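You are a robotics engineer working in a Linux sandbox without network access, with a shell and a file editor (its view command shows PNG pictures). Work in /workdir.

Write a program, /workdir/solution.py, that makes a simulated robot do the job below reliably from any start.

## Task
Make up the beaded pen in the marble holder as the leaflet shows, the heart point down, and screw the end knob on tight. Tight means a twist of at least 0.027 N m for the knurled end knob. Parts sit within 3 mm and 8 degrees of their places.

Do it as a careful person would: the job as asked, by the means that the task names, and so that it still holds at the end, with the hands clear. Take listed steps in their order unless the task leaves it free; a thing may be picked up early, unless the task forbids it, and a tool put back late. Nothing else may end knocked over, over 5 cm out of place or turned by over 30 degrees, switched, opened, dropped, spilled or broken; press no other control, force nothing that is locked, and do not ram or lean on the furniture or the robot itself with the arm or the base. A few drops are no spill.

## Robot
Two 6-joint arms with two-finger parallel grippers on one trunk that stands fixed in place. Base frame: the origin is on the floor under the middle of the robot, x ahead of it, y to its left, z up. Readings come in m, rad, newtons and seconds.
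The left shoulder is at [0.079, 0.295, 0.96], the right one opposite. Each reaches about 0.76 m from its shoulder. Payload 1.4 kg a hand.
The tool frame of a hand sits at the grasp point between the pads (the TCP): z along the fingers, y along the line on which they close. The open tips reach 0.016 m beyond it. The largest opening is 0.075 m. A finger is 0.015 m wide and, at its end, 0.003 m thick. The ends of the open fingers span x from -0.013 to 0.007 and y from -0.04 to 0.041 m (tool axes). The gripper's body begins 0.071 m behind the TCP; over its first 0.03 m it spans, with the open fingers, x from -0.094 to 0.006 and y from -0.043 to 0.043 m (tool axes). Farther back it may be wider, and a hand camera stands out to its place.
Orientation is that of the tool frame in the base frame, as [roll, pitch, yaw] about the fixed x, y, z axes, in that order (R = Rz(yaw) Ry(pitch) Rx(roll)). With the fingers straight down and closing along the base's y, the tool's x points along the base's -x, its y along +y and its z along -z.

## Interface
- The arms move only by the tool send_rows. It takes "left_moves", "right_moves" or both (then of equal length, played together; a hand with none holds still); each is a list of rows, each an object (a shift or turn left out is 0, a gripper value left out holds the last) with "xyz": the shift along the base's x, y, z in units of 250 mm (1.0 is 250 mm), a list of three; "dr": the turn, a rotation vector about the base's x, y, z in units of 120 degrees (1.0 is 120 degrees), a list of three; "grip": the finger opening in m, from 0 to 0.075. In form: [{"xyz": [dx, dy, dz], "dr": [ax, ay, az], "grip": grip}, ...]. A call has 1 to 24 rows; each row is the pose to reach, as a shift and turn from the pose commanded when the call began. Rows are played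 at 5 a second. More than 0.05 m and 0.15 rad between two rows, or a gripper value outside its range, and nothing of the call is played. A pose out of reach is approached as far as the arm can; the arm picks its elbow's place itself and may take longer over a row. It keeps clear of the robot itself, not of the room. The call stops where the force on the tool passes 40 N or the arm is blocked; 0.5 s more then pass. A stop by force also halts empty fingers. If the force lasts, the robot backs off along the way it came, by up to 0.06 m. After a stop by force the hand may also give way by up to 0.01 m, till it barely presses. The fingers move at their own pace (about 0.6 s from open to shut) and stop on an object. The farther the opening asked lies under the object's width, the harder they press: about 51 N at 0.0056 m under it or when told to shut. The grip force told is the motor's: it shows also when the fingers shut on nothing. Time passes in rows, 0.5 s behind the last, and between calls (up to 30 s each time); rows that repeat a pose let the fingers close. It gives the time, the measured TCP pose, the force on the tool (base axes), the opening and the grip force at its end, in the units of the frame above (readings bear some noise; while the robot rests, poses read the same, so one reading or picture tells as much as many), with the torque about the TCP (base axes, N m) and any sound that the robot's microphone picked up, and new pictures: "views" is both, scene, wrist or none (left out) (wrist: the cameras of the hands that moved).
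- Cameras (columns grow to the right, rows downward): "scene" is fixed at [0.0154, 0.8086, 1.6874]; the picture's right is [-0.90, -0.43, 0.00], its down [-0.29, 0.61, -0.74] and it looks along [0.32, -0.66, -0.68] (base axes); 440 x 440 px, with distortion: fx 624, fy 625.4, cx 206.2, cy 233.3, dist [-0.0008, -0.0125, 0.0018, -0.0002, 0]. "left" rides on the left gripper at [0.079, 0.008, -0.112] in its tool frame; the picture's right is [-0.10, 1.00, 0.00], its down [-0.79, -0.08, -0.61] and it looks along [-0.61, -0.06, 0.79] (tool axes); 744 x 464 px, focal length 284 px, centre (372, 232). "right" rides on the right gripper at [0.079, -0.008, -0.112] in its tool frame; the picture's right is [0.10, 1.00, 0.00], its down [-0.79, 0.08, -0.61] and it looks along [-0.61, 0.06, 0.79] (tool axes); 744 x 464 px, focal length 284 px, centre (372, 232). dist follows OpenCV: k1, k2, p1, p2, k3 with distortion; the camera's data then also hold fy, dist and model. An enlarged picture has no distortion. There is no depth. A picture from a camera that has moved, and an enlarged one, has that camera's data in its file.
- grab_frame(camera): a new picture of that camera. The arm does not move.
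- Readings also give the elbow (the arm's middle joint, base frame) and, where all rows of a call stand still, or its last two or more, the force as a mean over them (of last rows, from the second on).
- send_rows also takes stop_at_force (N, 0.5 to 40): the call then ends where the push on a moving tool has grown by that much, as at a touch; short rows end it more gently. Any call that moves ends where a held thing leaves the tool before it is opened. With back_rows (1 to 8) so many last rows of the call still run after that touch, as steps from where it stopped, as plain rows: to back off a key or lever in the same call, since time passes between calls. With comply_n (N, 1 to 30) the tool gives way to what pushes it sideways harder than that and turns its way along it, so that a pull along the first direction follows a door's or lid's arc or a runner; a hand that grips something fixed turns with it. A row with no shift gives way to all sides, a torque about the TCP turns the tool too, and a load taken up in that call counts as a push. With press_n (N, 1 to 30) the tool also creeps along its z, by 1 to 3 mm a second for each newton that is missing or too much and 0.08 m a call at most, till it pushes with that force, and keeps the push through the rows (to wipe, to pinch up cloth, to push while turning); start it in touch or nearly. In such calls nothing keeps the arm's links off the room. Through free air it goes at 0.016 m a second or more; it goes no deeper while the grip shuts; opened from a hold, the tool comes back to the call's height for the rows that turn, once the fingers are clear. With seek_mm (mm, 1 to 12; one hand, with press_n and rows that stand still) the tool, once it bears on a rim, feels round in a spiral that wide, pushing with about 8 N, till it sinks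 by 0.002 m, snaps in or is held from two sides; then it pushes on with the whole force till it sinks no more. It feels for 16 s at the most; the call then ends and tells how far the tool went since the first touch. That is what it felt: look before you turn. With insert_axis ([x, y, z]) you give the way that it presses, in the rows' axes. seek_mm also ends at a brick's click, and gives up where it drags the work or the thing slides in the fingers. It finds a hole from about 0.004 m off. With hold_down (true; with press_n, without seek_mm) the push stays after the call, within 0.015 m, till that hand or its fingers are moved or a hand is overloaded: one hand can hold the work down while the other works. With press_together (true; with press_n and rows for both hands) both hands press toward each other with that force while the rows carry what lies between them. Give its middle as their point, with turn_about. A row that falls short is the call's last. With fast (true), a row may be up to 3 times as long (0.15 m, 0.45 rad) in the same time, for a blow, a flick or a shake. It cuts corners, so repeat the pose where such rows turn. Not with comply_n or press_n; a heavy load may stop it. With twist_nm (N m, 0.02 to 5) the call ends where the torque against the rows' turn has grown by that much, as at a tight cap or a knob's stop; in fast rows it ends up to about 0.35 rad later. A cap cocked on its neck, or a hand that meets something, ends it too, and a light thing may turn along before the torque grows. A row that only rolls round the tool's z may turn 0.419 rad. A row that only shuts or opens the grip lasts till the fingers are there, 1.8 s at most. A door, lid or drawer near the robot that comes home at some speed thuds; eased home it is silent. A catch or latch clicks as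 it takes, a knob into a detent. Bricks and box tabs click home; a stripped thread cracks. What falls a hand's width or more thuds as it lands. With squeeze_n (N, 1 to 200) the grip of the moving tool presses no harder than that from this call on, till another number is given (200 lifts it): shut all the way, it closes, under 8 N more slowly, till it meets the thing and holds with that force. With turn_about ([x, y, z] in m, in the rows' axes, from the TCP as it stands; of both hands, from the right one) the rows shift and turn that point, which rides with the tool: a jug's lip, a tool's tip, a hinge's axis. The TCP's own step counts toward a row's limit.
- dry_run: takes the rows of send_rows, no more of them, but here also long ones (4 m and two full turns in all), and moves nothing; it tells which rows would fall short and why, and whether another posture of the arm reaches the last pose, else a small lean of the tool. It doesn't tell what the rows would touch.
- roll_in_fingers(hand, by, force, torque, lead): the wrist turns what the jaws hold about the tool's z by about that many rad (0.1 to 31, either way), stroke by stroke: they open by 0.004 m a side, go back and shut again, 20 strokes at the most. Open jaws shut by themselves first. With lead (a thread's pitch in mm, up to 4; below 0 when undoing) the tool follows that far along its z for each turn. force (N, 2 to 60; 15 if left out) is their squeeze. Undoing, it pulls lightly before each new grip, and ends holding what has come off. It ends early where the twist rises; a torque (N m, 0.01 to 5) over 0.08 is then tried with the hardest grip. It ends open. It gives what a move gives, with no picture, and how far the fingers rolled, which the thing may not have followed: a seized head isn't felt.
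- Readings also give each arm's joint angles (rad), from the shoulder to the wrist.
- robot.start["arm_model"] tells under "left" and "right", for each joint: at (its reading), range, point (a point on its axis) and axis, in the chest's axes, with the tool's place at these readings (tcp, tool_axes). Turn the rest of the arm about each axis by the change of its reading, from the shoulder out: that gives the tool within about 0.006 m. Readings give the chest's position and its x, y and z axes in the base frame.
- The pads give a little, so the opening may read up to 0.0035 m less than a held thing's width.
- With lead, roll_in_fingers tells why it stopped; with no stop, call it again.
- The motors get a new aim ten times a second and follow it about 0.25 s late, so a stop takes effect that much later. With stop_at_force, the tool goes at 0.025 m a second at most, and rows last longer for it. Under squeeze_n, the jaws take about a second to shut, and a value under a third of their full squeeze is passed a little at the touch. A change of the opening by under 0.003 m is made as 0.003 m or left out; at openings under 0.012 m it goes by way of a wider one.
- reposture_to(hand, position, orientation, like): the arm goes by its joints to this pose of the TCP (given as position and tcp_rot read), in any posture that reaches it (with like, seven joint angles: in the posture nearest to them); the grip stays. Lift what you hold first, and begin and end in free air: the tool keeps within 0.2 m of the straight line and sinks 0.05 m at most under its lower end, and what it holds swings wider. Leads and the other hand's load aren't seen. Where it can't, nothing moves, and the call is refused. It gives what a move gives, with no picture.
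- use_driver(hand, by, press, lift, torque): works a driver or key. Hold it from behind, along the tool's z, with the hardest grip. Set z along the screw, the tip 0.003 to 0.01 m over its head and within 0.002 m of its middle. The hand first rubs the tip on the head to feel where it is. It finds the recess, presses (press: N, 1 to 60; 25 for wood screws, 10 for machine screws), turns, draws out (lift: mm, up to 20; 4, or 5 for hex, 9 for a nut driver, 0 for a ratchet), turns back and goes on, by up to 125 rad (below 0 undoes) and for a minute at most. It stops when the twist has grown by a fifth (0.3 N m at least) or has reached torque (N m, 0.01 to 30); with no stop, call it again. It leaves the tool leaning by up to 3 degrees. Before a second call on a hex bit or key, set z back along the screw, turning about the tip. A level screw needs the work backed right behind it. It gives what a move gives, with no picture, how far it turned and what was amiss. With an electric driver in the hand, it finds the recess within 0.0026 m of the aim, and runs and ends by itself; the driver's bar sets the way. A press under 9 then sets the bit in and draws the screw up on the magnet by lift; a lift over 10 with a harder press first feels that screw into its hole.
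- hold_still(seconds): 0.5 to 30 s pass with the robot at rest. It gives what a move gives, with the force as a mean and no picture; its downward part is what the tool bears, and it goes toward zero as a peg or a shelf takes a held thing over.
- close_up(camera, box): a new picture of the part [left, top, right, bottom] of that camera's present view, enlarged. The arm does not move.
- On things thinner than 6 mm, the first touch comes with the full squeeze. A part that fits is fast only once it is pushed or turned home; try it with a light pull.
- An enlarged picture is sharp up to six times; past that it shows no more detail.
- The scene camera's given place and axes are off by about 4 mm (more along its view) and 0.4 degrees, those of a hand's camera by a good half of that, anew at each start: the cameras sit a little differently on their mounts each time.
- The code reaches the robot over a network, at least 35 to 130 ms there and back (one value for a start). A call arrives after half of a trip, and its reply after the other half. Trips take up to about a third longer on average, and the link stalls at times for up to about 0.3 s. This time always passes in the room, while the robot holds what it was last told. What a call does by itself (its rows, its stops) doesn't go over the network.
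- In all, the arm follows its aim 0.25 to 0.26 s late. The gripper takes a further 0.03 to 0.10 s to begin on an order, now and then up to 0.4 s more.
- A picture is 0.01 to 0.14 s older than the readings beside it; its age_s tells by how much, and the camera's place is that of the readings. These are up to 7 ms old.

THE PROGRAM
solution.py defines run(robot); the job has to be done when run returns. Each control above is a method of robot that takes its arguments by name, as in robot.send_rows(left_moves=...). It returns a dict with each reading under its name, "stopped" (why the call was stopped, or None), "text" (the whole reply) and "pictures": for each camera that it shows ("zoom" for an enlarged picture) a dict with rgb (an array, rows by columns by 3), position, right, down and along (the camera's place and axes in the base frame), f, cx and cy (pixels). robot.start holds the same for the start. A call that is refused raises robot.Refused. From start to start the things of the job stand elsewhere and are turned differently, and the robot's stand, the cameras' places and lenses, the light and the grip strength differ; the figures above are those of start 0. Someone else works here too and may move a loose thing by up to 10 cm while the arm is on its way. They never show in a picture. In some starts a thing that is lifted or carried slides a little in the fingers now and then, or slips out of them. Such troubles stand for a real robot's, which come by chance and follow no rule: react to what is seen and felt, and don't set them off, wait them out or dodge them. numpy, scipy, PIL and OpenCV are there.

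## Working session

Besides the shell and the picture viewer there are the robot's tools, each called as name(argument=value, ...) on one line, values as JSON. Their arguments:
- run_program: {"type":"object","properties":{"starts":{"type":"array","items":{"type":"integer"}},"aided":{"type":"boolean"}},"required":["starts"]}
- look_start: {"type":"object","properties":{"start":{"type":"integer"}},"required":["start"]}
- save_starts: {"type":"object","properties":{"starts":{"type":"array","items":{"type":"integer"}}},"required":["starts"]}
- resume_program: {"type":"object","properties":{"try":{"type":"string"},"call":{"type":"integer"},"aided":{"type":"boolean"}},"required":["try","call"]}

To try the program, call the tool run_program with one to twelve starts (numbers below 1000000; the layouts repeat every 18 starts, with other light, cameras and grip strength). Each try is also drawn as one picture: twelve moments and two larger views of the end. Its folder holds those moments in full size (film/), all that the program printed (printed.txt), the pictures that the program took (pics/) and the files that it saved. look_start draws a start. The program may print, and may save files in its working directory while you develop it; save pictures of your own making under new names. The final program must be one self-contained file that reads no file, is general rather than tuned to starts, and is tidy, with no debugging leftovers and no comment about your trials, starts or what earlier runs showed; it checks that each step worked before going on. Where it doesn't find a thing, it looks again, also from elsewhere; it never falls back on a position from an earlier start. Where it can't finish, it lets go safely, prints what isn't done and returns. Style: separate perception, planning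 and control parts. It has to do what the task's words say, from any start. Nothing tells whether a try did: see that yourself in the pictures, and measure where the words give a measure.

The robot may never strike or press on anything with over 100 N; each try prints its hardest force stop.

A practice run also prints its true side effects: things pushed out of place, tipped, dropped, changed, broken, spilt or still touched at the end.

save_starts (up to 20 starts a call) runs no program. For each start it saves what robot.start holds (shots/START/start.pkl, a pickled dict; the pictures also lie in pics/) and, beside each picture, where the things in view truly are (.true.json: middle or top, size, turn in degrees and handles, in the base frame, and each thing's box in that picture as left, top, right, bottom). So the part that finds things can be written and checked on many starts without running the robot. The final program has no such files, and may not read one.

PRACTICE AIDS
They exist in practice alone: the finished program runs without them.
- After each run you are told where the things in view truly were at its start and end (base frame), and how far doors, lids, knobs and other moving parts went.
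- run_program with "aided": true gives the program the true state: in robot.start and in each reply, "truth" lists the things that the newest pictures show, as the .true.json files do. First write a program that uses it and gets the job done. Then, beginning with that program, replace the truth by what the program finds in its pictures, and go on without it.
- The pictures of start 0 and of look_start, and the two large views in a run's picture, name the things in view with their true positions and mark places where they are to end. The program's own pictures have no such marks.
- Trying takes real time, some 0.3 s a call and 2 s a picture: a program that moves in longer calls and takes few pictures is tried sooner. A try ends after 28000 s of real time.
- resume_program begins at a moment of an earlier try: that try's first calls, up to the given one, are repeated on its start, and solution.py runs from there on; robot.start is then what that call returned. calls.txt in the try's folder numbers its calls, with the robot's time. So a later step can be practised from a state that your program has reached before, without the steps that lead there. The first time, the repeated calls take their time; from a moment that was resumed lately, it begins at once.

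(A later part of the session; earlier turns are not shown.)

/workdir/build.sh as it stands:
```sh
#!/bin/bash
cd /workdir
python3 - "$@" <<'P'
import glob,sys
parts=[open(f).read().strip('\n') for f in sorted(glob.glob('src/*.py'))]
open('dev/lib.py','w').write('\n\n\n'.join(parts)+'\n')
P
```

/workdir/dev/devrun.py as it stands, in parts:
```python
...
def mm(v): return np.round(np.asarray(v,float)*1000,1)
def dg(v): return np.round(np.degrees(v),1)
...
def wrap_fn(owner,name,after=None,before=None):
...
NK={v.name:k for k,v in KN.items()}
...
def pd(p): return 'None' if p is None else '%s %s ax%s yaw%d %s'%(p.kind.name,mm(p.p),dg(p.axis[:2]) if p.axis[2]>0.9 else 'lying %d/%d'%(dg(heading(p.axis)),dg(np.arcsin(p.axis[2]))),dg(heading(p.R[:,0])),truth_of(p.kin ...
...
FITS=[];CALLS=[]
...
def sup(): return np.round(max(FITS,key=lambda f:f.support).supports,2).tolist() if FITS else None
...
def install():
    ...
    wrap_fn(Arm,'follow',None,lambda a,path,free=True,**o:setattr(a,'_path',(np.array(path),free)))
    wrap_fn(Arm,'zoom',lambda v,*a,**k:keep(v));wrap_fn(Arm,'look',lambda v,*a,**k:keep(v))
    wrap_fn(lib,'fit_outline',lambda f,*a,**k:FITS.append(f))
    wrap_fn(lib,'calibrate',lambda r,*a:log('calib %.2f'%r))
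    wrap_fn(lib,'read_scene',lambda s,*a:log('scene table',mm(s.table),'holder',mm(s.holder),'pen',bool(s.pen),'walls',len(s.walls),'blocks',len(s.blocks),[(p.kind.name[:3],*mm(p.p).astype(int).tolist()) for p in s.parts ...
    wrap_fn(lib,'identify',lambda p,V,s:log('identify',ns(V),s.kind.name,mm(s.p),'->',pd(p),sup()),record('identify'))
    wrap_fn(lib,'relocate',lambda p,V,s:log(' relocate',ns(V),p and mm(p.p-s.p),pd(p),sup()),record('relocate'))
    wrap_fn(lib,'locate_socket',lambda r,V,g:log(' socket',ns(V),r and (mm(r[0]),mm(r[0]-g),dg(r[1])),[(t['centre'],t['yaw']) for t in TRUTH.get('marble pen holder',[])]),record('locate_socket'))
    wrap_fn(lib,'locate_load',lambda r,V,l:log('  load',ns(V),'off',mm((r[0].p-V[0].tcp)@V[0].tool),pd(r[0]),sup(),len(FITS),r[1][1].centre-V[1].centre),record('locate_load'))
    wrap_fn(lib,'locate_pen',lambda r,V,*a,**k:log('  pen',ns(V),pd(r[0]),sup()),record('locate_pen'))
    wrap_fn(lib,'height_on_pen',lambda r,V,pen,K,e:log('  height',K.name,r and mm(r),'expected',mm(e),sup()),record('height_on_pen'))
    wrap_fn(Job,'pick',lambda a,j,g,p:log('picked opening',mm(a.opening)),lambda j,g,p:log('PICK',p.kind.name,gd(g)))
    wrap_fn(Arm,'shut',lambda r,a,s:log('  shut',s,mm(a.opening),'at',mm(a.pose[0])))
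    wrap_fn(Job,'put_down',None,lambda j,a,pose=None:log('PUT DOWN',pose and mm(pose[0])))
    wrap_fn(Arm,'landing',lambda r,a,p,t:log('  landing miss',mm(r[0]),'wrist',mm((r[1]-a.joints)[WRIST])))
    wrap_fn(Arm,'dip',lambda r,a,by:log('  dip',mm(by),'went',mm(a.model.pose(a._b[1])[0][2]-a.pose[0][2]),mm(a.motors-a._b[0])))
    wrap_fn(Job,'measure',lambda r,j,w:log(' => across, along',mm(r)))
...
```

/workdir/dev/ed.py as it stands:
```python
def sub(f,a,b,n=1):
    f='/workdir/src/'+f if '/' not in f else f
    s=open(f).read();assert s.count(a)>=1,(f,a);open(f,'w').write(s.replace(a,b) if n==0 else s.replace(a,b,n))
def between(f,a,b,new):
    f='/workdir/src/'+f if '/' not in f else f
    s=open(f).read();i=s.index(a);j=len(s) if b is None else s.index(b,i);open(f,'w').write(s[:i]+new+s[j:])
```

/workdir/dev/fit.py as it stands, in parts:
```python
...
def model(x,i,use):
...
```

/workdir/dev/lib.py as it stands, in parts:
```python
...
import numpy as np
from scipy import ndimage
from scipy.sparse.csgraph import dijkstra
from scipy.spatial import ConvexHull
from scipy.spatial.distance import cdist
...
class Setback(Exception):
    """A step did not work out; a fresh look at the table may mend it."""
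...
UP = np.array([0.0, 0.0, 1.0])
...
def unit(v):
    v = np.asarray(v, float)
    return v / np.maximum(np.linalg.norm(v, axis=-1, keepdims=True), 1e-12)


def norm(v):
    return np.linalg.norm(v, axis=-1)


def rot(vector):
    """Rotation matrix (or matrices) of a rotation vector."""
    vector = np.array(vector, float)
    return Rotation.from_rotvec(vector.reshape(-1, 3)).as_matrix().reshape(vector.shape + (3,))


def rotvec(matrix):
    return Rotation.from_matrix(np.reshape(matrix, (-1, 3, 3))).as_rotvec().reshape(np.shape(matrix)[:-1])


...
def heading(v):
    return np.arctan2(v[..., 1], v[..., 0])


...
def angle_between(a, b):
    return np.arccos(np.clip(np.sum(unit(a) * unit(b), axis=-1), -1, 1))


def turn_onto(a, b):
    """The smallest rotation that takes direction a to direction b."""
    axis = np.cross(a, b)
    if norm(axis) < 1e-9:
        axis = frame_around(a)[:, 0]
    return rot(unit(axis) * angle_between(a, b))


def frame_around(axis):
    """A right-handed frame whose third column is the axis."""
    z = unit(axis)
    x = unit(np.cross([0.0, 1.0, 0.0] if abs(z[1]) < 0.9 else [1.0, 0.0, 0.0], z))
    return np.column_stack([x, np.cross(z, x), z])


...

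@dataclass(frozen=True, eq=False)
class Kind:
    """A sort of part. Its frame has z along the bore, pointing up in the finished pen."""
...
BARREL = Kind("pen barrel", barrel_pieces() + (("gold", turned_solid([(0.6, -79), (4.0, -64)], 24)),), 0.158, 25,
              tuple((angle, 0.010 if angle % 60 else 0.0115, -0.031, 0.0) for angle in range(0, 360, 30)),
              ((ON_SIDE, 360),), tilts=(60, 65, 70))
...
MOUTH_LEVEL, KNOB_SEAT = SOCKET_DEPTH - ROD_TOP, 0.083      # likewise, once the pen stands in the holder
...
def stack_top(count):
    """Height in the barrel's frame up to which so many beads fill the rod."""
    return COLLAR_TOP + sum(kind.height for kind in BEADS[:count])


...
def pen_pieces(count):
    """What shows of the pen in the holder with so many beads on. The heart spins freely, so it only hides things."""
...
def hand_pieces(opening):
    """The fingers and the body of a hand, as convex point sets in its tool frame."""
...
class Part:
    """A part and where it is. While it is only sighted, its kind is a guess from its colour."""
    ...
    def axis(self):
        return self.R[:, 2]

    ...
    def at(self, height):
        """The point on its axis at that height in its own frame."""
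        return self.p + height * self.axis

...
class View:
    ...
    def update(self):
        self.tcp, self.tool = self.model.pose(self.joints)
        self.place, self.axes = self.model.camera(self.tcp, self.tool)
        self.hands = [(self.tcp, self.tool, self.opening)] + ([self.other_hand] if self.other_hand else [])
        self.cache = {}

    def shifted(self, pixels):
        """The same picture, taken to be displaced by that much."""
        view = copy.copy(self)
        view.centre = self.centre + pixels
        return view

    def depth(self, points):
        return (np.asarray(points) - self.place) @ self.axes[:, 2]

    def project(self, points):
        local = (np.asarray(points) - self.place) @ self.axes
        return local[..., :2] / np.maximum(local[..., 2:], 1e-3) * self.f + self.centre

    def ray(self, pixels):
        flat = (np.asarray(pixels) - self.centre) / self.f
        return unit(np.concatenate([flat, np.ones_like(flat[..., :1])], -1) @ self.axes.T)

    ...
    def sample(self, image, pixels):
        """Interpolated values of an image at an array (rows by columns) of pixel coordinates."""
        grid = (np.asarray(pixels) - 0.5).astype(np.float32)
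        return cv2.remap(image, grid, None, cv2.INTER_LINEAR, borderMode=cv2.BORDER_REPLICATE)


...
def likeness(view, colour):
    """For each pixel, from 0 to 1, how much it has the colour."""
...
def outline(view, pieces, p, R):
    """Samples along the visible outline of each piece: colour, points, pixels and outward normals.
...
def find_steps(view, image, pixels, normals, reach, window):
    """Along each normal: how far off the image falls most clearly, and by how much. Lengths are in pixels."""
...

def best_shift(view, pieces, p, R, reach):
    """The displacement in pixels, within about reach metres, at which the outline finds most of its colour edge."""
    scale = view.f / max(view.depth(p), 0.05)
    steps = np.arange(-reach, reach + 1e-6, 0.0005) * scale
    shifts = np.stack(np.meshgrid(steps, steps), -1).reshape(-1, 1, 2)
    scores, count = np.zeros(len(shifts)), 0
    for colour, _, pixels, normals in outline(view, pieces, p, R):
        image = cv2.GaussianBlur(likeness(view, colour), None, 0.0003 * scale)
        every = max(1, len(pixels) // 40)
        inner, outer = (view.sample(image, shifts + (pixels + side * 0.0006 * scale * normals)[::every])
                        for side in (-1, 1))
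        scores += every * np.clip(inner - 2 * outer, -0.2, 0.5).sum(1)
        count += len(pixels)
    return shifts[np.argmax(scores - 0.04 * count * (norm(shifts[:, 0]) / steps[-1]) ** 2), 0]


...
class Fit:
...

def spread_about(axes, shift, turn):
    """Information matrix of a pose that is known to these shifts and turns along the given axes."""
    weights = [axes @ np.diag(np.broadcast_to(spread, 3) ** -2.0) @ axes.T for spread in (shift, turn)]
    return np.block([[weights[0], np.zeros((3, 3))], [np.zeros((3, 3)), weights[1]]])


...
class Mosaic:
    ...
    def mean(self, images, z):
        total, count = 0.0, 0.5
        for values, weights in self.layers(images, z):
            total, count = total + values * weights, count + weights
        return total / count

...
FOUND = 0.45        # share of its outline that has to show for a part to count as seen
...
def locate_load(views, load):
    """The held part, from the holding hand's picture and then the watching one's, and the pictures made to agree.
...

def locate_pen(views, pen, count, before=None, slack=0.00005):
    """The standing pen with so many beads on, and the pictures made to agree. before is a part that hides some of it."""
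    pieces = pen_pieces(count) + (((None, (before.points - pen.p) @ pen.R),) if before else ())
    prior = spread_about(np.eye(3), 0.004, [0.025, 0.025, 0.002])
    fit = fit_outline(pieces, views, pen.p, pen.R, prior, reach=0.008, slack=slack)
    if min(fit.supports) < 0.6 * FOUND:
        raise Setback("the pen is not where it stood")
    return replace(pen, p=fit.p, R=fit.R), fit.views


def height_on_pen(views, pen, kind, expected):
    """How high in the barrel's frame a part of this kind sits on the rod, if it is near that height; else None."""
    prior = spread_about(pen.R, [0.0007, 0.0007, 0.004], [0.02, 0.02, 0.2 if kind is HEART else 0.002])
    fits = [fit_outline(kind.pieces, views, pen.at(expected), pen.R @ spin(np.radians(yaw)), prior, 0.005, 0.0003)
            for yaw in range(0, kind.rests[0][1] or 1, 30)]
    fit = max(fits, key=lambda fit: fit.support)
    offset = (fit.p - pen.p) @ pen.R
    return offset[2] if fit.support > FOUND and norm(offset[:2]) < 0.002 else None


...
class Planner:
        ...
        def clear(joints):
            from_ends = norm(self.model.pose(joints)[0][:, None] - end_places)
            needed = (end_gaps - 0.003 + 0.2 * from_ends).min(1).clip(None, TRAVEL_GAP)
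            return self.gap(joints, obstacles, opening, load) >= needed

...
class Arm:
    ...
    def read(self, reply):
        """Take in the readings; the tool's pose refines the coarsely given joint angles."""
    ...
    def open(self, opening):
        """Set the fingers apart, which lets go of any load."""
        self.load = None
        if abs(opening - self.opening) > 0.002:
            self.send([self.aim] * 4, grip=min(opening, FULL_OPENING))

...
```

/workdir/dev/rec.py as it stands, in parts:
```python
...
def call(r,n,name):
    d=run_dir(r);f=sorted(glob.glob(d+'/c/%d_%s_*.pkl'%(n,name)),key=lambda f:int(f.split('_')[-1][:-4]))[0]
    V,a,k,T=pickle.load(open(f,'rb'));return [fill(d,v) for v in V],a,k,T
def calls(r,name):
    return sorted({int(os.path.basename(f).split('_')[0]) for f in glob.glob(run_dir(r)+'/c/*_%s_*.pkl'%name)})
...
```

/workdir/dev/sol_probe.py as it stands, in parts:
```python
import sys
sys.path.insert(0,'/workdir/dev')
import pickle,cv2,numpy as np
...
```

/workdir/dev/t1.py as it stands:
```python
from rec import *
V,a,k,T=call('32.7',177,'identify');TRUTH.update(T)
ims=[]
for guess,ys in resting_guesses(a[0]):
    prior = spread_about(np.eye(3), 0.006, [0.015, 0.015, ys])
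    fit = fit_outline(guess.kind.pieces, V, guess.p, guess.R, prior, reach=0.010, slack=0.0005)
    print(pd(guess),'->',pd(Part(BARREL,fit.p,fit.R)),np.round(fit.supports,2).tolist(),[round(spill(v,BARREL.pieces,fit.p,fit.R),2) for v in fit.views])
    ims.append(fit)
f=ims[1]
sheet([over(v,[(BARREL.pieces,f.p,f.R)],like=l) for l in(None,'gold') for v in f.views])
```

View /workdir/a.png

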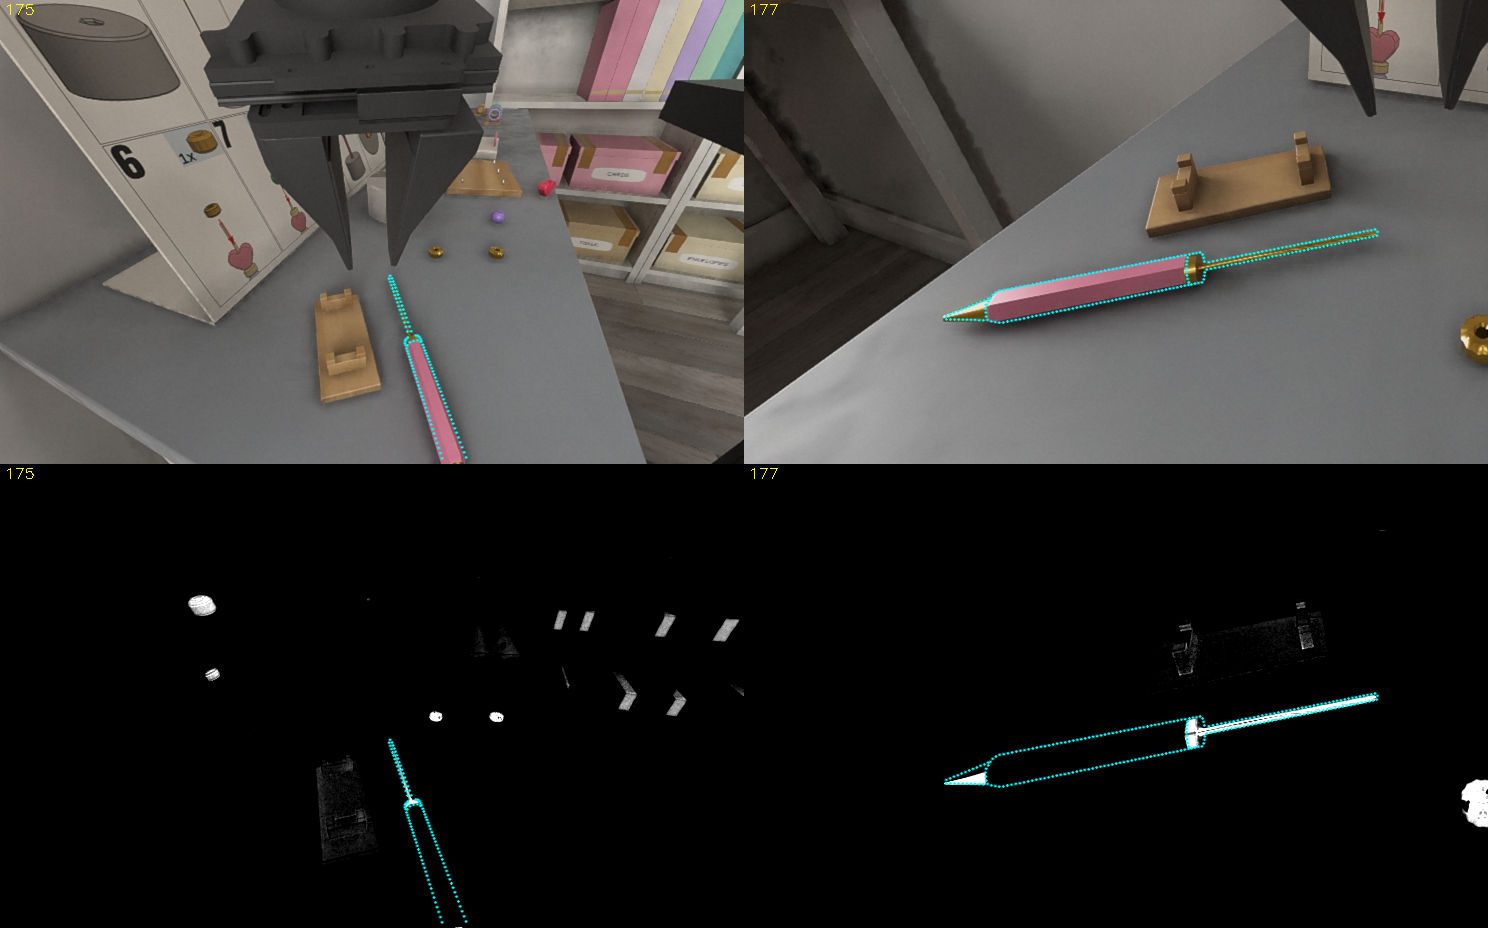

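```bash
cd /workdir; cp -r src src_032; cp dev/lib.py dev/lib_032.py; cat > /tmp/e1.py <<'E'
import sys; sys.path.insert(0,'/workdir/dev')
from ed import *
sub('20_calib','''    def shifted(self, pixels):
        """The same picture, taken to be displaced by that much."""
        view = copy.copy(self)
        view.centre = self.centre + pixels
        return view
''','''    def displaced(self, by):
        """The same picture, taken to be from a place that far off."""
        view = copy.copy(self)
        view.place = self.place + by
        return view
''')
between('30_fit','def best_shift(','@dataclass\nclass Fit','''def best_displacement(view, pieces, p, R, reach):
    """The camera's displacement, within about reach, at which the outline finds most of its colour edge."""
    scale = view.f / max(view.depth(p), 0.05)
    steps = np.arange(-reach, reach + 1e-6, 0.0005) * scale
    shifts = np.stack(np.meshgrid(steps, steps), -1).reshape(-1, 1, 2)
    scores, count = np.zeros(len(shifts)), 0
    for colour, _, pixels, normals in outline(view, pieces, p, R):
        image = cv2.GaussianBlur(likeness(view, colour), None, 0.0003 * scale)
        every = max(1, len(pixels) // 40)
        inner, outer = (view.sample(image, shifts + (pixels + side * 0.0006 * scale * normals)[::every])
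                        for side in (-1, 1))
        scores += every * np.clip(inner - 2 * outer, -0.2, 0.5).sum(1)
        count += len(pixels)
    shift = shifts[np.argmax(scores - 0.04 * count * (norm(shifts[:, 0]) / steps[-1]) ** 2), 0]
    return p - view.place - norm(p - view.place) * view.ray(view.project(p) + shift)


def spill(view, pieces, p, R):
    """The share of the outline beyond which the part's colour goes on."""
    beyond = [view.sample(likeness(view, colour),
                          (pixels + 0.0015 * view.f / view.depth(points)[:, None] * normals)[None])[0] > 0.5
              for colour, points, pixels, normals in outline(view, pieces, p, R)]
    return float(np.mean(np.concatenate(beyond))) if beyond else 0.0


''')
src=open('/workdir/src/30_fit.py').read()
i=src.index('def spread_about(')
src=src[:i]+'''def information(axes, spread):
    """Information matrix of a vector that is known to these spreads along the given axes."""
    return axes @ np.diag(np.broadcast_to(spread, 3) ** -2.0) @ axes.T


def spread_about(axes, shift, turn):
    """Information matrix of a pose that is known to these shifts and turns along the given axes."""
    return block_diag(information(axes, shift), information(axes, turn))


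def fit_outline(pieces, views, p, R, prior, reach=0.006, slack=0.001, anchor=None):
    """Move a guessed pose till the part's outline lies on its colour edges in all the pictures.

    prior is the guess's information matrix. Each camera may be out of place by about slack, and by more along its
    line of sight to the anchor. Blur and shading may make the part look a little fatter or leaner in each picture.
    """
    guess_p, guess_R, swell = p, R, 0.0002
    flaws = np.array([(*best_displacement(view, pieces, p, R, reach), 0.0) for view in views])
    for view, spread in zip(views, np.broadcast_to(slack, len(views))):
        camera = (information(np.eye(3), spread) if anchor is None
                  else information(frame_around(anchor - view.place), [spread, spread, 0.004]))
        prior = block_diag(prior, camera, swell ** -2)
    for search in (0.002, 0.002, 0.0016, 0.0012, 0.001, 0.0008, 0.0008):
        normal, pull = prior.copy(), -prior @ np.r_[p - guess_p, rotvec(R @ guess_R.T), flaws.ravel()]
        agreeing, seen = np.zeros(len(views)), np.zeros(len(views))
        for k, view in enumerate(views):
            scale, moved = view.f / max(view.depth(p), 0.05), view.displaced(flaws[k, :3])
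            for colour, points, _, normals in outline(view, pieces, p, R):
                pixels = moved.project(points) + flaws[k, 3] * scale * normals
                misses, falls = find_steps(view, likeness(view, colour), pixels, normals,
                                           max(search * scale, 2.5), max(0.0008 * scale, 1.5))
                local = (points - moved.place) @ view.axes
                along = np.column_stack([normals, -np.sum(normals * local[:, :2], 1) / local[:, 2]])
                along = along @ view.axes.T * view.f / local[:, 2:]
                slopes = np.zeros((len(points), len(pull)))
                slopes[:, :6] = np.hstack([along, np.cross(points - p, along)])
                slopes[:, 6 + 4 * k:9 + 4 * k], slopes[:, 9 + 4 * k] = -along, scale
                tolerance = max(0.3 * search * scale, 1.0)
                weights = np.clip((falls - 0.15) / 0.4, 0, 1) / (1 + (misses / tolerance) ** 2) ** 2
                weights /= 5 * max(0.00015 * scale, 0.8) ** 2
                normal += (slopes.T * weights) @ slopes
                pull += slopes.T @ (weights * misses)
                agreeing[k] += np.sum((falls > 0.25) & (np.abs(misses) < max(0.0005 * scale, 1.3)))
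                seen[k] += len(points)
        change = np.linalg.solve(normal, pull)
        p, R, flaws = p + change[:3], rot(change[3:6]) @ R, flaws + change[6:].reshape(-1, 4)
        flaws[:, 3] = np.clip(flaws[:, 3], -2 * swell, 2 * swell)
    supports = agreeing / np.maximum(seen, 12)
    support = float(np.average(supports, weights=np.minimum(seen, 30) + 1e-6))
    return Fit(p, R, support, list(supports), [view.displaced(flaw[:3]) for view, flaw in zip(views, flaws)])
'''
open('/workdir/src/30_fit.py','w').write(src)
sub('00_head','from scipy import ndimage\n','from scipy import ndimage\nfrom scipy.linalg import block_diag\n')
between('35_locate','def locate_pen(','def height_on_pen','''def locate_pen(views, pen, count, before=None, slack=0.00005):
    """The standing pen with so many beads on, and the pictures made to agree. before is a part over the rod's end."""
    def fit_from(guess):
        pieces = pen_pieces(count) + (((None, (before.points - guess.p) @ guess.R),) if before else ())
        prior = spread_about(np.eye(3), 0.004, [0.025, 0.025, 0.002])
        return fit_outline(pieces, views, guess.p, guess.R, prior, 0.008, slack, before and before.p)

    upright = Part(BARREL, pen.at(MOUTH_LEVEL) - MOUTH_LEVEL * UP, turn_onto(pen.axis, UP) @ pen.R)
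    fit = max(map(fit_from, (pen, upright)), key=lambda fit: fit.support)
    if min(fit.supports) < 0.6 * FOUND:
        raise Setback("the pen is not where it stood")
    return replace(pen, p=fit.p, R=fit.R), fit.views


''')
E
cat dev/ed.py; python3 /tmp/e1.py && ./build.sh && cd dev && sed -i 's/r\[1\]\[1\].centre-V\[1\].centre/mm(r[1][1].place-V[1].place)/' devrun.py && OMP_NUM_THREADS=1 python3 t1.py
```

```text
def sub(f,a,b,n=1):
    f='/workdir/src/'+f if '/' not in f else f
    s=open(f).read();assert s.count(a)>=1,(f,a);open(f,'w').write(s.replace(a,b) if n==0 else s.replace(a,b,n))
def between(f,a,b,new):
    f='/workdir/src/'+f if '/' not in f else f
    s=open(f).read();i=s.index(a);j=len(s) if b is None else s.index(b,i);open(f,'w').write(s[:i]+new+s[j:])Traceback (most recent call last):
  File "/tmp/e1.py", line 3, in <module>
    sub('20_calib','''    def shifted(self, pixels):
    ~~~^^^^^^^^^^^^^^^^^^^^^^^^^^^^^^^^^^^^^^^^^^^^^
            """The same picture, taken to be displaced by that much."""
            ^^^^^^^^^^^^^^^^^^^^^^^^^^^^^^^^^^^^^^^^^^^^^^^^^^^^^^^^^^^
    ...<7 lines>...
            return view
            ^^^^^^^^^^^
    ''')
    ^^^^
  File "/workdir/dev/ed.py", line 3, in sub
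    s=open(f).read();assert s.count(a)>=1,(f,a);open(f,'w').write(s.replace(a,b) if n==0 else s.replace(a,b,n))
      ~~~~^^^
FileNotFoundError: [Errno 2] No such file or directory: '/workdir/src/20_calib'
```

```bash
cd /workdir; sed -i "s|f='/workdir/src/'+f if '/' not in f else f|f='/workdir/src/'+f.replace('.py','')+'.py' if '/' not in f else f|" dev/ed.py; python3 /tmp/e1.py && ./build.sh && cd dev && sed -i 's/r\[1\]\[1\].centre-V\[1\].centre/mm(r[1][1].place-V[1].place)/' devrun.py && OMP_NUM_THREADS=1 python3 t1.py
```

```text
pen barrel [478.  178.4 746.5] axlying -60/0 yaw92 T-off [ 9.  -1.6  1.5] yaw 122.0 tilt 90 -> pen barrel [482.1 181.9 741.3] axlying -59/0 yaw136 T-off [13.1  1.9 -3.7] yaw 122.0 tilt 90 [0.63, 0.79] [0.03, 0.0]
pen barrel [480.2 179.8 746.5] axlying -55/0 yaw98 T-off [11.2 -0.2  1.5] yaw 122.0 tilt 90 -> pen barrel [482.2 180.9 741.7] axlying -58/0 yaw106 T-off [13.2  0.9 -3.3] yaw 122.0 tilt 90 [0.56, 0.64] [0.26, 0.0]
pen barrel [482.3 181.4 746.5] axlying -49/0 yaw103 T-off [13.3  1.4  1.5] yaw 122.0 tilt 90 -> pen barrel [482.6 184.2 746.3] axlying -49/0 yaw100 T-off [13.6  4.2  1.3] yaw 122.0 tilt 90 [0.09, 0.1] [0.26, 0.13]
pen barrel [448.7 229.6 746.5] axlying 119/0 yaw-87 T-off [-20.3  49.6   1.5] yaw 122.0 tilt 90 -> pen barrel [451.9 232.4 741.2] axlying 120/0 yaw-100 T-off [-17.1  52.4  -3.8] yaw 122.0 tilt 90 [0.57, 0.43] [0.11, 0.02]
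pen barrel [446.4 228.2 746.5] axlying 124/0 yaw-82 T-off [-22.6  48.2   1.5] yaw 122.0 tilt 90 -> pen barrel [450.7 231.8 742. ] axlying 121/0 yaw-124 T-off [-18.3  51.8  -3. ] yaw 122.0 tilt 90 [0.52, 0.36] [0.37, 0.01]
pen barrel [444.3 226.6 746.5] axlying 130/0 yaw-76 T-off [-24.7  46.6   1.5] yaw 122.0 tilt 90 -> pen barrel [444.6 228.4 743.4] axlying 130/0 yaw-76 T-off [-24.4  48.4  -1.6] yaw 122.0 tilt 90 [0.18, 0.1] [0.34, 0.14]
```

```bash
cd /workdir/dev; export OMP_NUM_THREADS=1; cat > an4.py <<'E'
# replay load+pen, compare (load - top bead) with truth, old result from the record
from rec import *
wrap_fn(lib,"fit_outline",lambda f,*a,**k:FITS.append(f))
for r in sys.argv[1:]:
    E=[]
    for n in calls(r,'locate_load'):
        V,a,k,T=call(r,n,'locate_load');l=a[0]
        if l.kind is BARREL or n not in calls(r,'locate_pen'): continue
        _,b,_,_=call(r,n,'locate_pen');pen,count,old=b[:3]
        if count<3: continue
        try:
            p,W=locate_load(V,l);FITS.clear();q,W=locate_pen(W,pen,count,p)
        except Setback as e: print(n,e);continue
        top=BEADS[count-1];est=q.at(stack_top(count)-top.height/2)
        near=lambda K,x:min((np.array(t['centre']) for t in T[NK[K.name]]),key=lambda c:norm(c-x))
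        e=mm((p.p-est)-(near(l.kind,p.p)-near(top,est)))
        E.append(np.r_[e,min(sup()),np.degrees(angle_between(q.axis,UP))-T['pen barrel'][0]['tilt']])
        if norm(e[:2])>1.6: print(r,n,l.kind.name,e,sup(),dg(q.axis[:2]),T['pen barrel'][0]['tilt'])
    E=np.array(E);print(r,len(E),'mean',np.round(E.mean(0),2).tolist(),'rms',np.round(np.sqrt((E**2).mean(0)),2).tolist())
E
(python3 an4.py 32.6 32.0 > /tmp/o1.txt &  python3 an4.py 32.5 32.1 32.2 32.4 > /tmp/o2.txt; wait); cat /tmp/o1.txt /tmp/o2.txt
```

```text
32.6 279 gold spacer [-1.1  1.2  1.1] [0.74, 0.75] [ 1.9 -0.6] 2
32.6 285 gold spacer [ 2.5 -2.4  0.3] [0.75, 0.8] [ 3.  -1.1] 3
32.6 289 gold spacer [ 1.9 -0.3  0.7] [0.75, 0.77] [ 3.  -1.2] 3
32.6 393 end knob [-2.1  0.6  0.6] [0.63, 0.88] [ 1.1 -0.8] 1
32.6 396 end knob [-2.3 -0.2  1.4] [0.67, 0.84] [ 1.  -0.9] 1
32.6 399 end knob [-1.6  0.7  0.8] [0.64, 0.88] [ 0.9 -1. ] 1
32.6 410 end knob [-1.8  0.5  0.8] [0.68, 0.88] [ 1.7 -0.2] 1
32.6 416 end knob [-2.3 -0.1  0.9] [0.7, 0.9] [ 1.7 -0.3] 1
32.6 422 end knob [-1.8  0.2  0.9] [0.64, 0.9] [ 1.6 -0.3] 1
32.6 425 end knob [-2.  -0.1  1.1] [0.69, 0.9] [ 1.6 -0.4] 1
32.6 428 end knob [-1.8  0.2  0.6] [0.66, 0.9] [ 1.6 -0.3] 1
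32.6 442 end knob [-1.6  0.8  1.3] [0.66, 0.88] [ 0.8 -0.9] 1
32.6 448 end knob [-1.3  1.2  0.7] [0.65, 0.88] [ 0.9 -0.9] 1
32.6 531 end knob [-1.7 -0.4  0.2] [0.7, 0.86] [1.3 1.4] 2
32.6 50 mean [-0.72, 0.24, 0.65, 0.72, 0.39] rms [1.23, 0.66, 0.88, 0.72, 0.52]
32.0 299 gold spacer [ 4.4 -0.1 -0.5] [0.61, 0.76] [0.8 0.7] 1
32.0 341 green bead [ 2.4  0.2 -0. ] [0.52, 0.81] [-0.1  1.4] 2
32.0 344 green bead [ 1.7  0.4 -0.7] [0.7, 0.76] [-0.1  1.2] 2
32.0 14 mean [1.34, -0.11, -0.18, 0.62, -0.24] rms [1.7, 0.36, 0.8, 0.63, 0.62]
32.5 227 gold spacer [ 1.6 -0.7  1.2] [0.69, 0.78] [-0.9 -0.2] 2
322 the pen is not where it stood
32.5 14 mean [0.58, -0.44, 0.64, 0.68, -1.1] rms [0.97, 0.53, 0.76, 0.68, 1.13]
32.1 334 end knob [ 0.8 -1.5 -0.5] [0.72, 0.82] [ 2.6 -0.1] 2
32.1 17 mean [0.37, -0.32, 0.39, 0.72, 0.45] rms [0.59, 0.67, 0.78, 0.73, 0.48]
32.2 269 gold spacer [ 3.3 -1.1  0.6] [0.83, 0.88] [ 3.3 -1.2] 2
32.2 272 gold spacer [ 2.3 -0.6  0.6] [0.85, 0.9] [ 3.2 -1.2] 2
32.2 275 gold spacer [ 3.  -0.8  1. ] [0.86, 0.91] [ 3.2 -1.3] 2
32.2 278 gold spacer [ 2.  -1.2  0.5] [0.83, 0.85] [ 2.6 -1.2] 2
32.2 336 end knob [ 1.9 -0.2  0. ] [0.85, 0.66] [ 3.  -0.4] 2
32.2 15 mean [1.31, -0.25, 0.22, 0.77, 1.15] rms [1.64, 0.6, 0.53, 0.78, 1.2]
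32.4 358 gold spacer [-0.2 -1.8  1.3] [0.68, 0.98] [-1.5 -2.1] 2
32.4 443 end knob [ 2.8 -1.8  0.1] [0.69, 0.65] [ 2. -2.] 2
32.4 13 mean [0.17, -0.35, 0.82, 0.69, -0.24] rms [0.94, 1.06, 1.0, 0.69, 0.82]
```

```bash
cd /workdir/dev; export OMP_NUM_THREADS=1; cat > t3.py <<'E'
from rec import *
ims=[]
for s in sys.argv[1:]:
    r,n=s.split(':');n=int(n)
    V,a,k,T=call(r,n,'locate_load');l=a[0];TRUTH.update(T)
    _,b,_,_=call(r,n,'locate_pen');pen,count,old=b[:3]
    p,W=locate_load(V,l);q,W2=locate_pen(W,pen,count,p)
    print(s,pd(p),mm((p.p-V[0].tcp)@V[0].tool),'|',pd(q),[mm(w.place-v.place) for v,w in zip(V,W2)],'az',dg(heading(V[1].place-p.p)-heading(V[0].place-p.p)))
    for v in W2:
        c=v.project((p.p+q.at(ROD_TOP))/2);sc=v.f/v.depth(p.p);h=0.028*sc;z=370/(2*h)
        M=np.array([[z,0,185-z*(c[0]-.5)],[0,z,185-z*(c[1]-.5)]]);im=cv2.warpAffine(v.rgb[...,::-1],M,(370,370),flags=cv2.INTER_CUBIC)
        for pieces,o in((p.kind.pieces,p),(pen_pieces(count),q)):
            for _,X,u,nn in outline(v,pieces,o.p,o.R):
                for x in (u-.5)@M[:,:2].T+M[:,2]: cv2.circle(im,tuple(np.round(x*16).astype(int)),14,(255,255,0),-1,cv2.LINE_AA,4)
        im=up(im);cv2.putText(im,s,(4,14),0,0.5,(0,255,255));ims.append(im)
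while len(ims)%4: ims.append(ims[0]*0)
cv2.imwrite('/workdir/a.png',np.vstack([np.hstack(ims[i:i+4]) for i in range(0,len(ims),4)]))
E
python3 t3.py 32.0:299 32.2:269 32.6:396 32.4:443 32.0:341 32.6:285
```

```text
32.0:299 gold spacer [412.4 260.7 936.9] ax[2.1 0.4] yaw9 T-off [ 5.4  2.7 -4.1] yaw -53.0 tilt 1 [ 1.4 -0.1 10.3] | pen barrel [405.5 261.3 824.4] ax[0.8 0.7] yaw0 T-off [-0.5  3.3 -2.6] yaw -4.0 tilt 1 [array([-3.9,  0.6,  2.6]), array([-0.9,  2.2, -2.5])] az -301.3
32.2:269 gold spacer [602.8  69.2 932.5] ax[ 3.3 -0.7] yaw-9 T-off [-3.2 -2.8 -7.5] yaw -94.0 tilt 4 [ 3.7  0.1 12.9] | pen barrel [597.2  70.1 820. ] ax[ 3.3 -1.2] yaw0 T-off [-6.8 -1.9 -7. ] yaw -51.0 tilt 2 [array([-0.7,  0.4,  0.3]), array([ 3.7, -0.3, -0. ])] az -289.6
32.6:396 end knob [568.8  39.3 917.5] ax[ 3.7 -1.1] yaw20 T-off [-3.2  3.3 -2.5] yaw -28.0 tilt 8 [-1.2 -1.2 11.4] | pen barrel [562.   42.6 823.1] ax[ 1.  -0.9] yaw0 T-off [-1.   3.6 -3.9] yaw 2.0 tilt 1 [array([ 4.5, -1. , -2.1]), array([ 8.6,  2.6, -0.4])] az -315.3
32.4:443 end knob [423.7 156.1 921.9] ax[ 0.7 -1.4] yaw20 T-off [11.7  1.1  1.9] yaw -24.0 tilt 17 [-3.5 -0.4 10.7] | pen barrel [416.6 159.2 828.9] ax[ 2. -2.] yaw0 T-off [6.6 2.2 1.9] yaw 1.0 tilt 2 [array([-6.3,  1.5,  6. ]), array([ 4.3,  3. , -4.3])] az -325.2
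32.0:341 green bead [407.1 264.4 934. ] ax[0.4 1.3] yaw39 T-off [ 4.1  2.4 -3. ] yaw -74.0 tilt 8 [ 3.2  0.2 10. ] | pen barrel [405.8 261.9 824.1] ax[-0.1  1.4] yaw0 T-off [-0.2  2.9 -2.9] yaw -4.0 tilt 2 [array([-4.1,  0.7,  2.8]), array([-1.8,  1.2, -2.4])] az -282.0
32.6:285 gold spacer [564.6  38.  907.2] ax[0.9 0.1] yaw30 T-off [-5.4  2.  -2.8] yaw -126.0 tilt 3 [ 2.6 -1.2 13.5] | pen barrel [555.9  43.2 824.9] ax[ 3.  -1.1] yaw0 T-off [-9.1  4.2 -2.1] yaw 2.0 tilt 3 [array([-3. ,  1.9,  1.7]), array([ 1.9,  4.3, -0.2])] az -305.2
```

View /workdir/a.png

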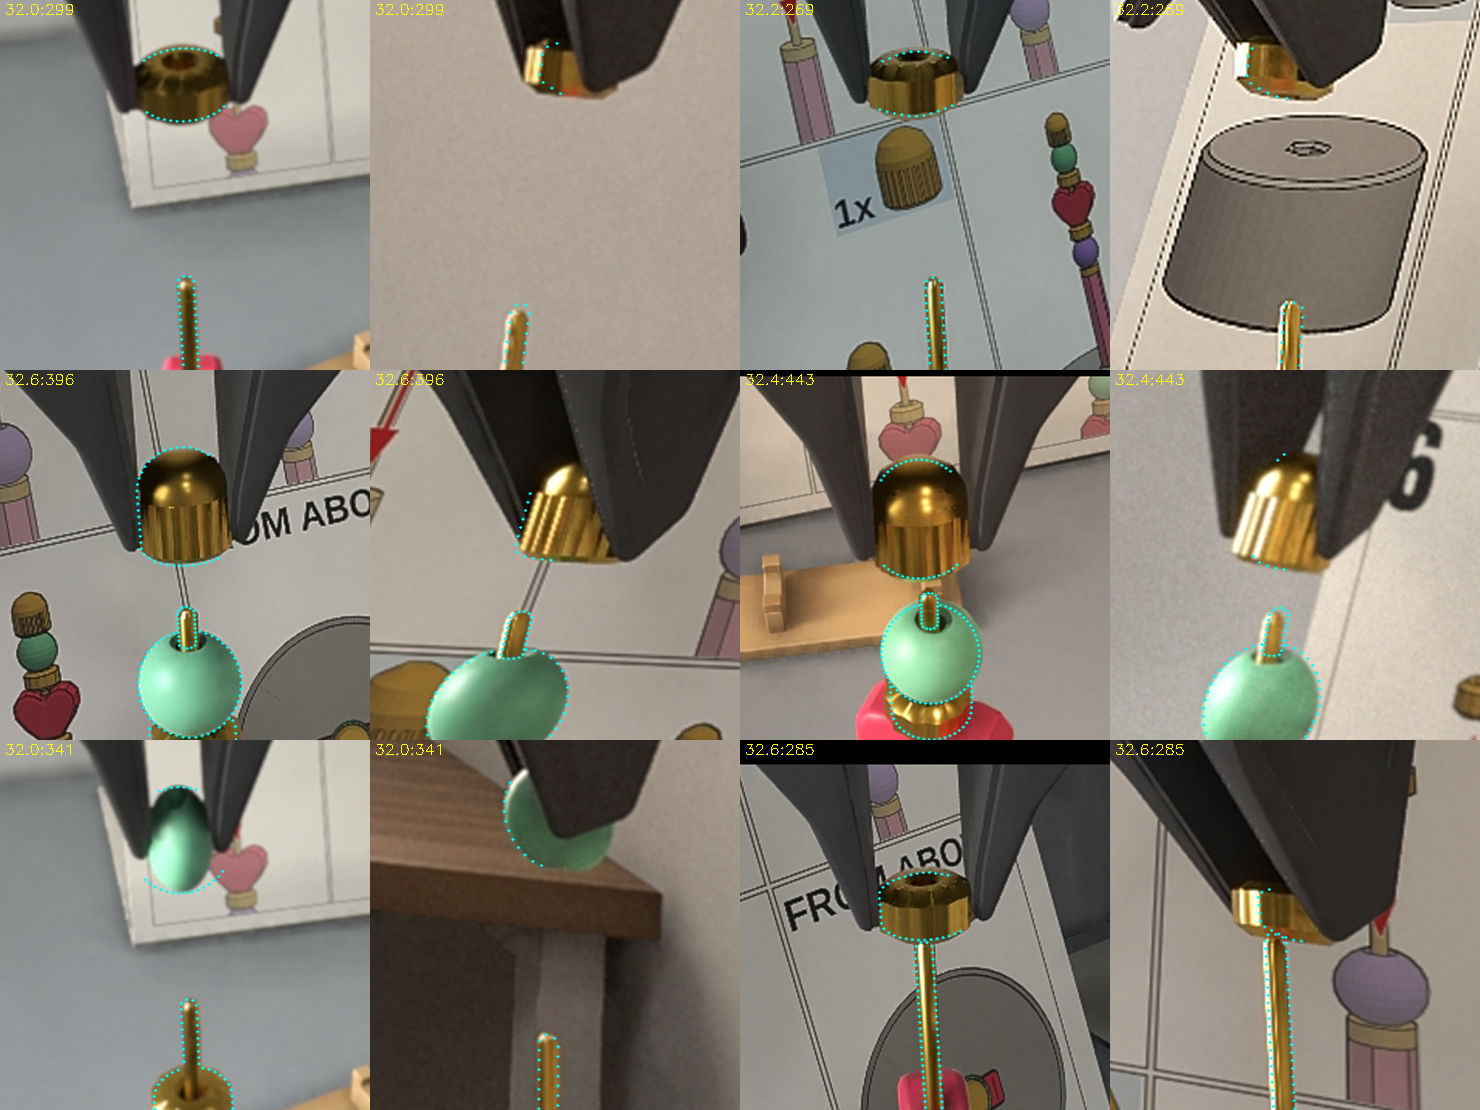

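```bash
cd /workdir/dev; export OMP_NUM_THREADS=1; cat > t4.py <<'E'
from rec import *
ims=[]
for s in sys.argv[1:]:
    r,n=s.split(':');n=int(n)
    V,a,k,T=call(r,n,'locate_load');l=a[0];TRUTH.update(T)
    p,W=locate_load(V,l)
    v=W[1];P,R,o=v.hands[1]
    c=v.project(P+R@[0,0,0.004]);sc=v.f/v.depth(p.p);h=0.025*sc;z=490/(2*h)
    M=np.array([[z,0,245-z*(c[0]-.5)],[0,z,245-z*(c[1]-.5)]]);im=cv2.warpAffine(v.rgb[...,::-1],M,(490,490),flags=cv2.INTER_CUBIC)
    im=(255*(im/255.)**0.7).astype(np.uint8)
    for piece in hand_pieces(o)[:6]:
        u=(v.project(P+piece@R.T)-.5)@M[:,:2].T+M[:,2]
        cv2.polylines(im,[cv2.convexHull(np.round(u*16).astype(np.int32))],True,(255,255,0),1,cv2.LINE_AA,4)
    for _,X,u,nn in outline(v,p.kind.pieces,p.p,p.R):
        for x in (u-.5)@M[:,:2].T+M[:,2]: cv2.circle(im,tuple(np.round(x*16).astype(int)),14,(0,0,255),-1,cv2.LINE_AA,4)
    im=up(im);cv2.putText(im,s+' %s'%dg(unit((v.place-P)@R)),(4,14),0,0.5,(0,255,255));ims.append(im)
    print(s,l.kind.name,mm((p.p-P)@R),mm(o),np.round(unit((v.place-P)@R),2).tolist())
while len(ims)%3: ims.append(ims[0]*0)
cv2.imwrite('/workdir/a.png',np.vstack([np.hstack(ims[i:i+3]) for i in range(0,len(ims),3)]))
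E
python3 t4.py 32.7:80 32.0:111 32.0:341 32.2:128 32.2:302 32.8:327
```

```text
32.7:80 pen barrel [-31.2   0.7  -0.7] 9.7 [-0.4, -0.92, 0.0]
32.0:111 purple bead [ 4.2  0.1 14.5] 9.0 [0.42, -0.89, -0.17]
32.0:341 green bead [ 3.2  0.2 10. ] 8.4 [0.2, -0.95, -0.24]
32.2:128 purple bead [ 1.4  0.2 10. ] 12.6 [0.16, -0.98, -0.09]
32.2:302 green bead [ 2.6  0.2 11. ] 12.6 [0.43, -0.89, -0.15]
32.8:327 purple bead [ 0.5 -0.7 11.5] 13.3 [0.26, -0.89, -0.39]
```

View /workdir/a.png

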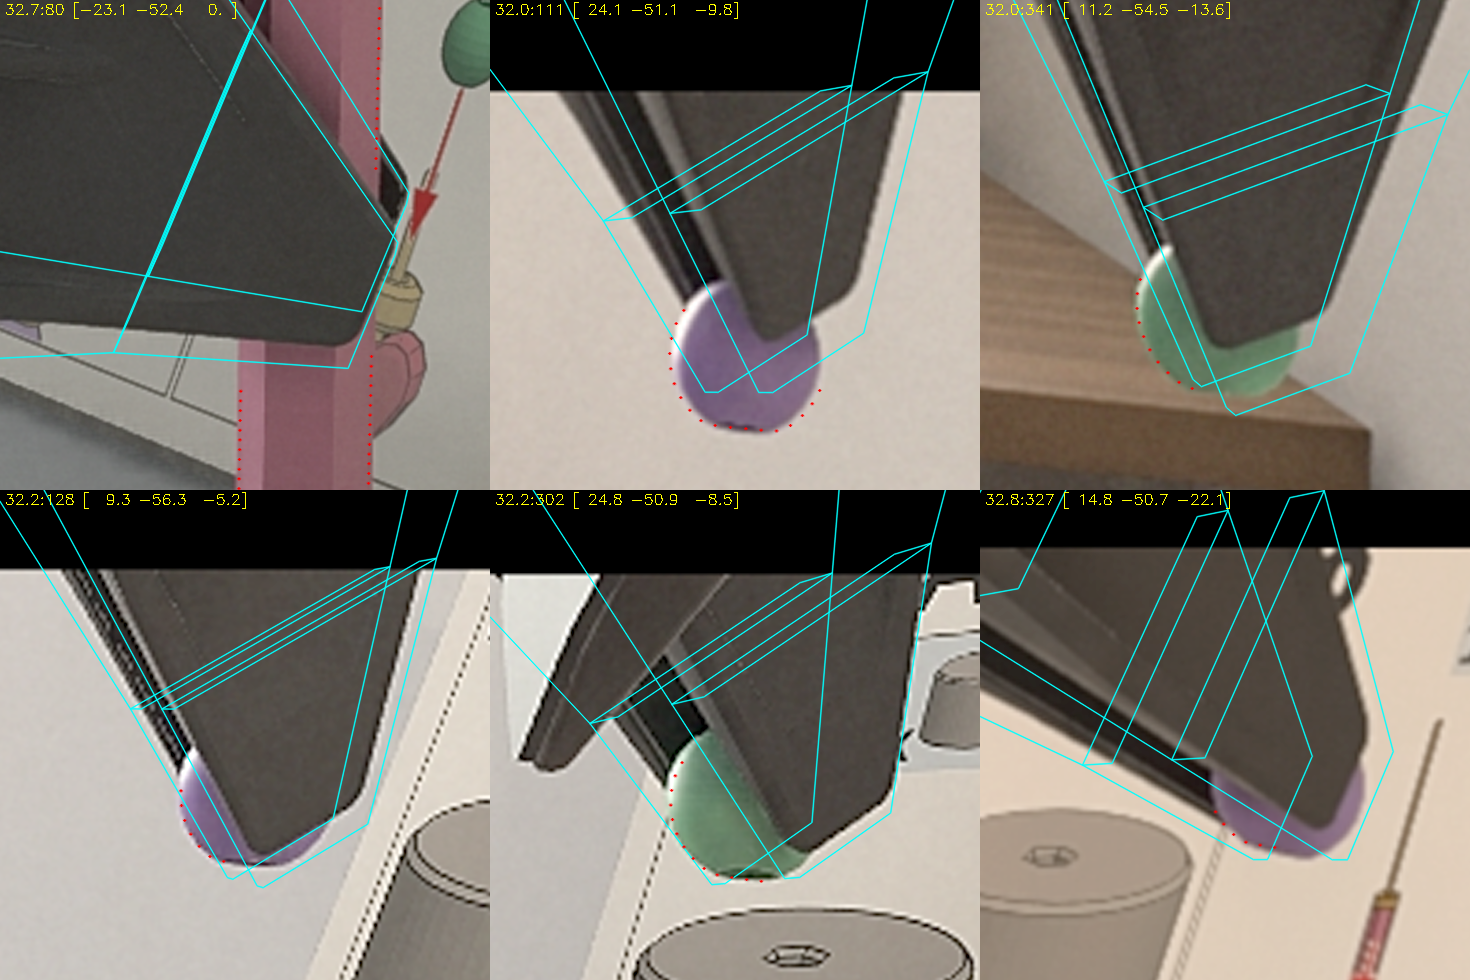

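```bash
cd /workdir/dev; export OMP_NUM_THREADS=1; cat > t5.py <<'E'
from rec import *
for s in ['32.0:299','32.2:269','32.4:443','32.6:285','32.2:128','32.0:111']:
    r,n=s.split(':');n=int(n)
    V,a,k,T=call(r,n,'locate_load');l=a[0]
    p,W=locate_load(V,l);v=W[1];c=v.project(p.p-0.001*UP);sc=v.f/v.depth(p.p)
    d=unit(v.project(p.p+0.001*np.cross(v.place-p.p,UP))-v.project(p.p))
    print(s,mm(v.model.white)/1000)
    u=c+np.arange(-12,-2,0.7)[:,None]*0.001*sc*d
    print(' '.join('%d,%d,%d'%tuple(x) for x in v.sample(v.rgb,u[None])[0]))
for r in ['32.0','32.1','32.2','32.4','32.5','32.6','32.7','32.8','29.0','29.1','29.2','29.4']:
    out=[]
    for n in calls(r,'locate_load')[::9]:
        V,a,k,T=call(r,n,'locate_load')
        out.append('/'.join('%d'%np.percentile(v.rgb[...,:2].min(2),97) for v in V))
    print(r,*out)
E
python3 t5.py
```

```text
32.0:299 [0. 0.]
180,166,153 178,167,152 180,166,153 182,168,156 180,167,154 182,169,156 185,172,159 168,157,145 112,102,94 52,45,38 42,36,30 44,37,33 42,38,32 44,37,33 41,37,32
32.2:269 [0. 0.]
224,211,193 223,211,192 223,210,192 224,210,192 224,211,192 225,209,193 226,213,195 235,225,210 121,113,102 43,37,29 51,45,41 51,47,42 48,43,38 45,39,35 42,36,31
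32.4:443 [0. 0.]
210,206,190 110,104,95 64,58,50 62,58,51 65,60,55 68,61,55 66,61,58 73,64,60 69,64,56 60,54,49 52,47,41 56,52,46 64,59,57 65,62,59 64,60,57
32.6:285 [-0.  0.]
156,147,134 102,83,71 126,56,49 115,32,27 132,93,80 80,71,59 106,101,92 44,40,36 44,41,38 43,40,36 43,41,37 43,40,36 42,39,36 39,36,34 40,37,34
32.2:128 [0. 0.]
214,203,189 177,170,161 182,174,168 186,179,174 174,167,162 31,27,22 47,43,38 49,43,39 48,43,39 50,45,40 50,45,39 50,44,38 50,45,40 47,42,38 48,43,39
32.0:111 [0. 0.]
190,177,163 190,178,165 187,174,160 187,174,159 187,176,161 184,173,160 189,176,168 124,102,113 104,79,102 99,76,100 98,75,101 92,69,94 94,70,96 93,70,95 96,70,98
32.0 204/237 202/180 199/171 189/172
32.1 151/192 185/151 159/196 181/170 184/191
32.2 162/210 170/193 158/188 153/173 162/198
32.4 209/255 190/202 201/191 186/205
32.5 205/233 193/213 200/203 201/221
32.6 165/254 164/170 181/161 184/158 165/165 168/154 165/163 178/167
32.7 159/164
32.8 197/235 215/224 198/198 200/191
29.0 183/254 190/160 196/172 200/193
29.1 163/189 192/154 157/180
29.2 168/181
29.4 183/208 217/183
```

```bash
cd /workdir/dev; export OMP_NUM_THREADS=1; sed -i 's/np.arange(-12,-2,0.7)/np.arange(2,12,0.7)/; /^for r in \[.32.0.,/,$d' t5.py; python3 t5.py
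```

```text
32.0:299 [0. 0.]
133,96,37 134,98,36 124,90,37 81,53,12 84,59,21 78,55,18 72,48,9 140,114,58 255,240,162 213,178,92 235,203,137 45,31,9 157,147,136 183,171,157 178,166,152
32.2:269 [0. 0.]
115,70,18 99,61,12 107,69,17 121,82,26 137,101,40 140,106,44 118,86,27 116,85,30 251,250,241 255,255,252 255,255,249 225,213,194 230,215,197 229,215,196 191,177,161
32.4:443 [0. 0.]
162,118,42 194,140,55 209,157,64 201,156,62 188,154,86 255,255,226 216,193,154 184,153,101 254,247,195 226,205,156 255,254,233 180,165,134 72,57,26 71,60,40 65,56,43
32.6:285 [-0.  0.]
114,82,32 116,83,32 122,93,39 87,63,20 82,60,20 82,61,19 99,76,31 89,65,21 91,66,17 176,152,95 255,255,218 245,224,151 187,144,62 255,254,201 162,135,76
32.2:128 [0. 0.]
46,43,36 42,38,32 49,43,44 84,67,86 81,60,90 86,65,99 95,71,111 116,89,135 145,120,160 194,179,193 184,176,171 186,179,172 186,179,171 185,180,172 185,178,172
32.0:111 [0. 0.]
84,62,92 79,59,90 84,62,94 84,61,96 82,61,94 87,64,99 94,71,106 153,130,157 213,191,196 190,174,162 190,177,163 190,176,162 190,176,163 193,177,163 193,178,162
```

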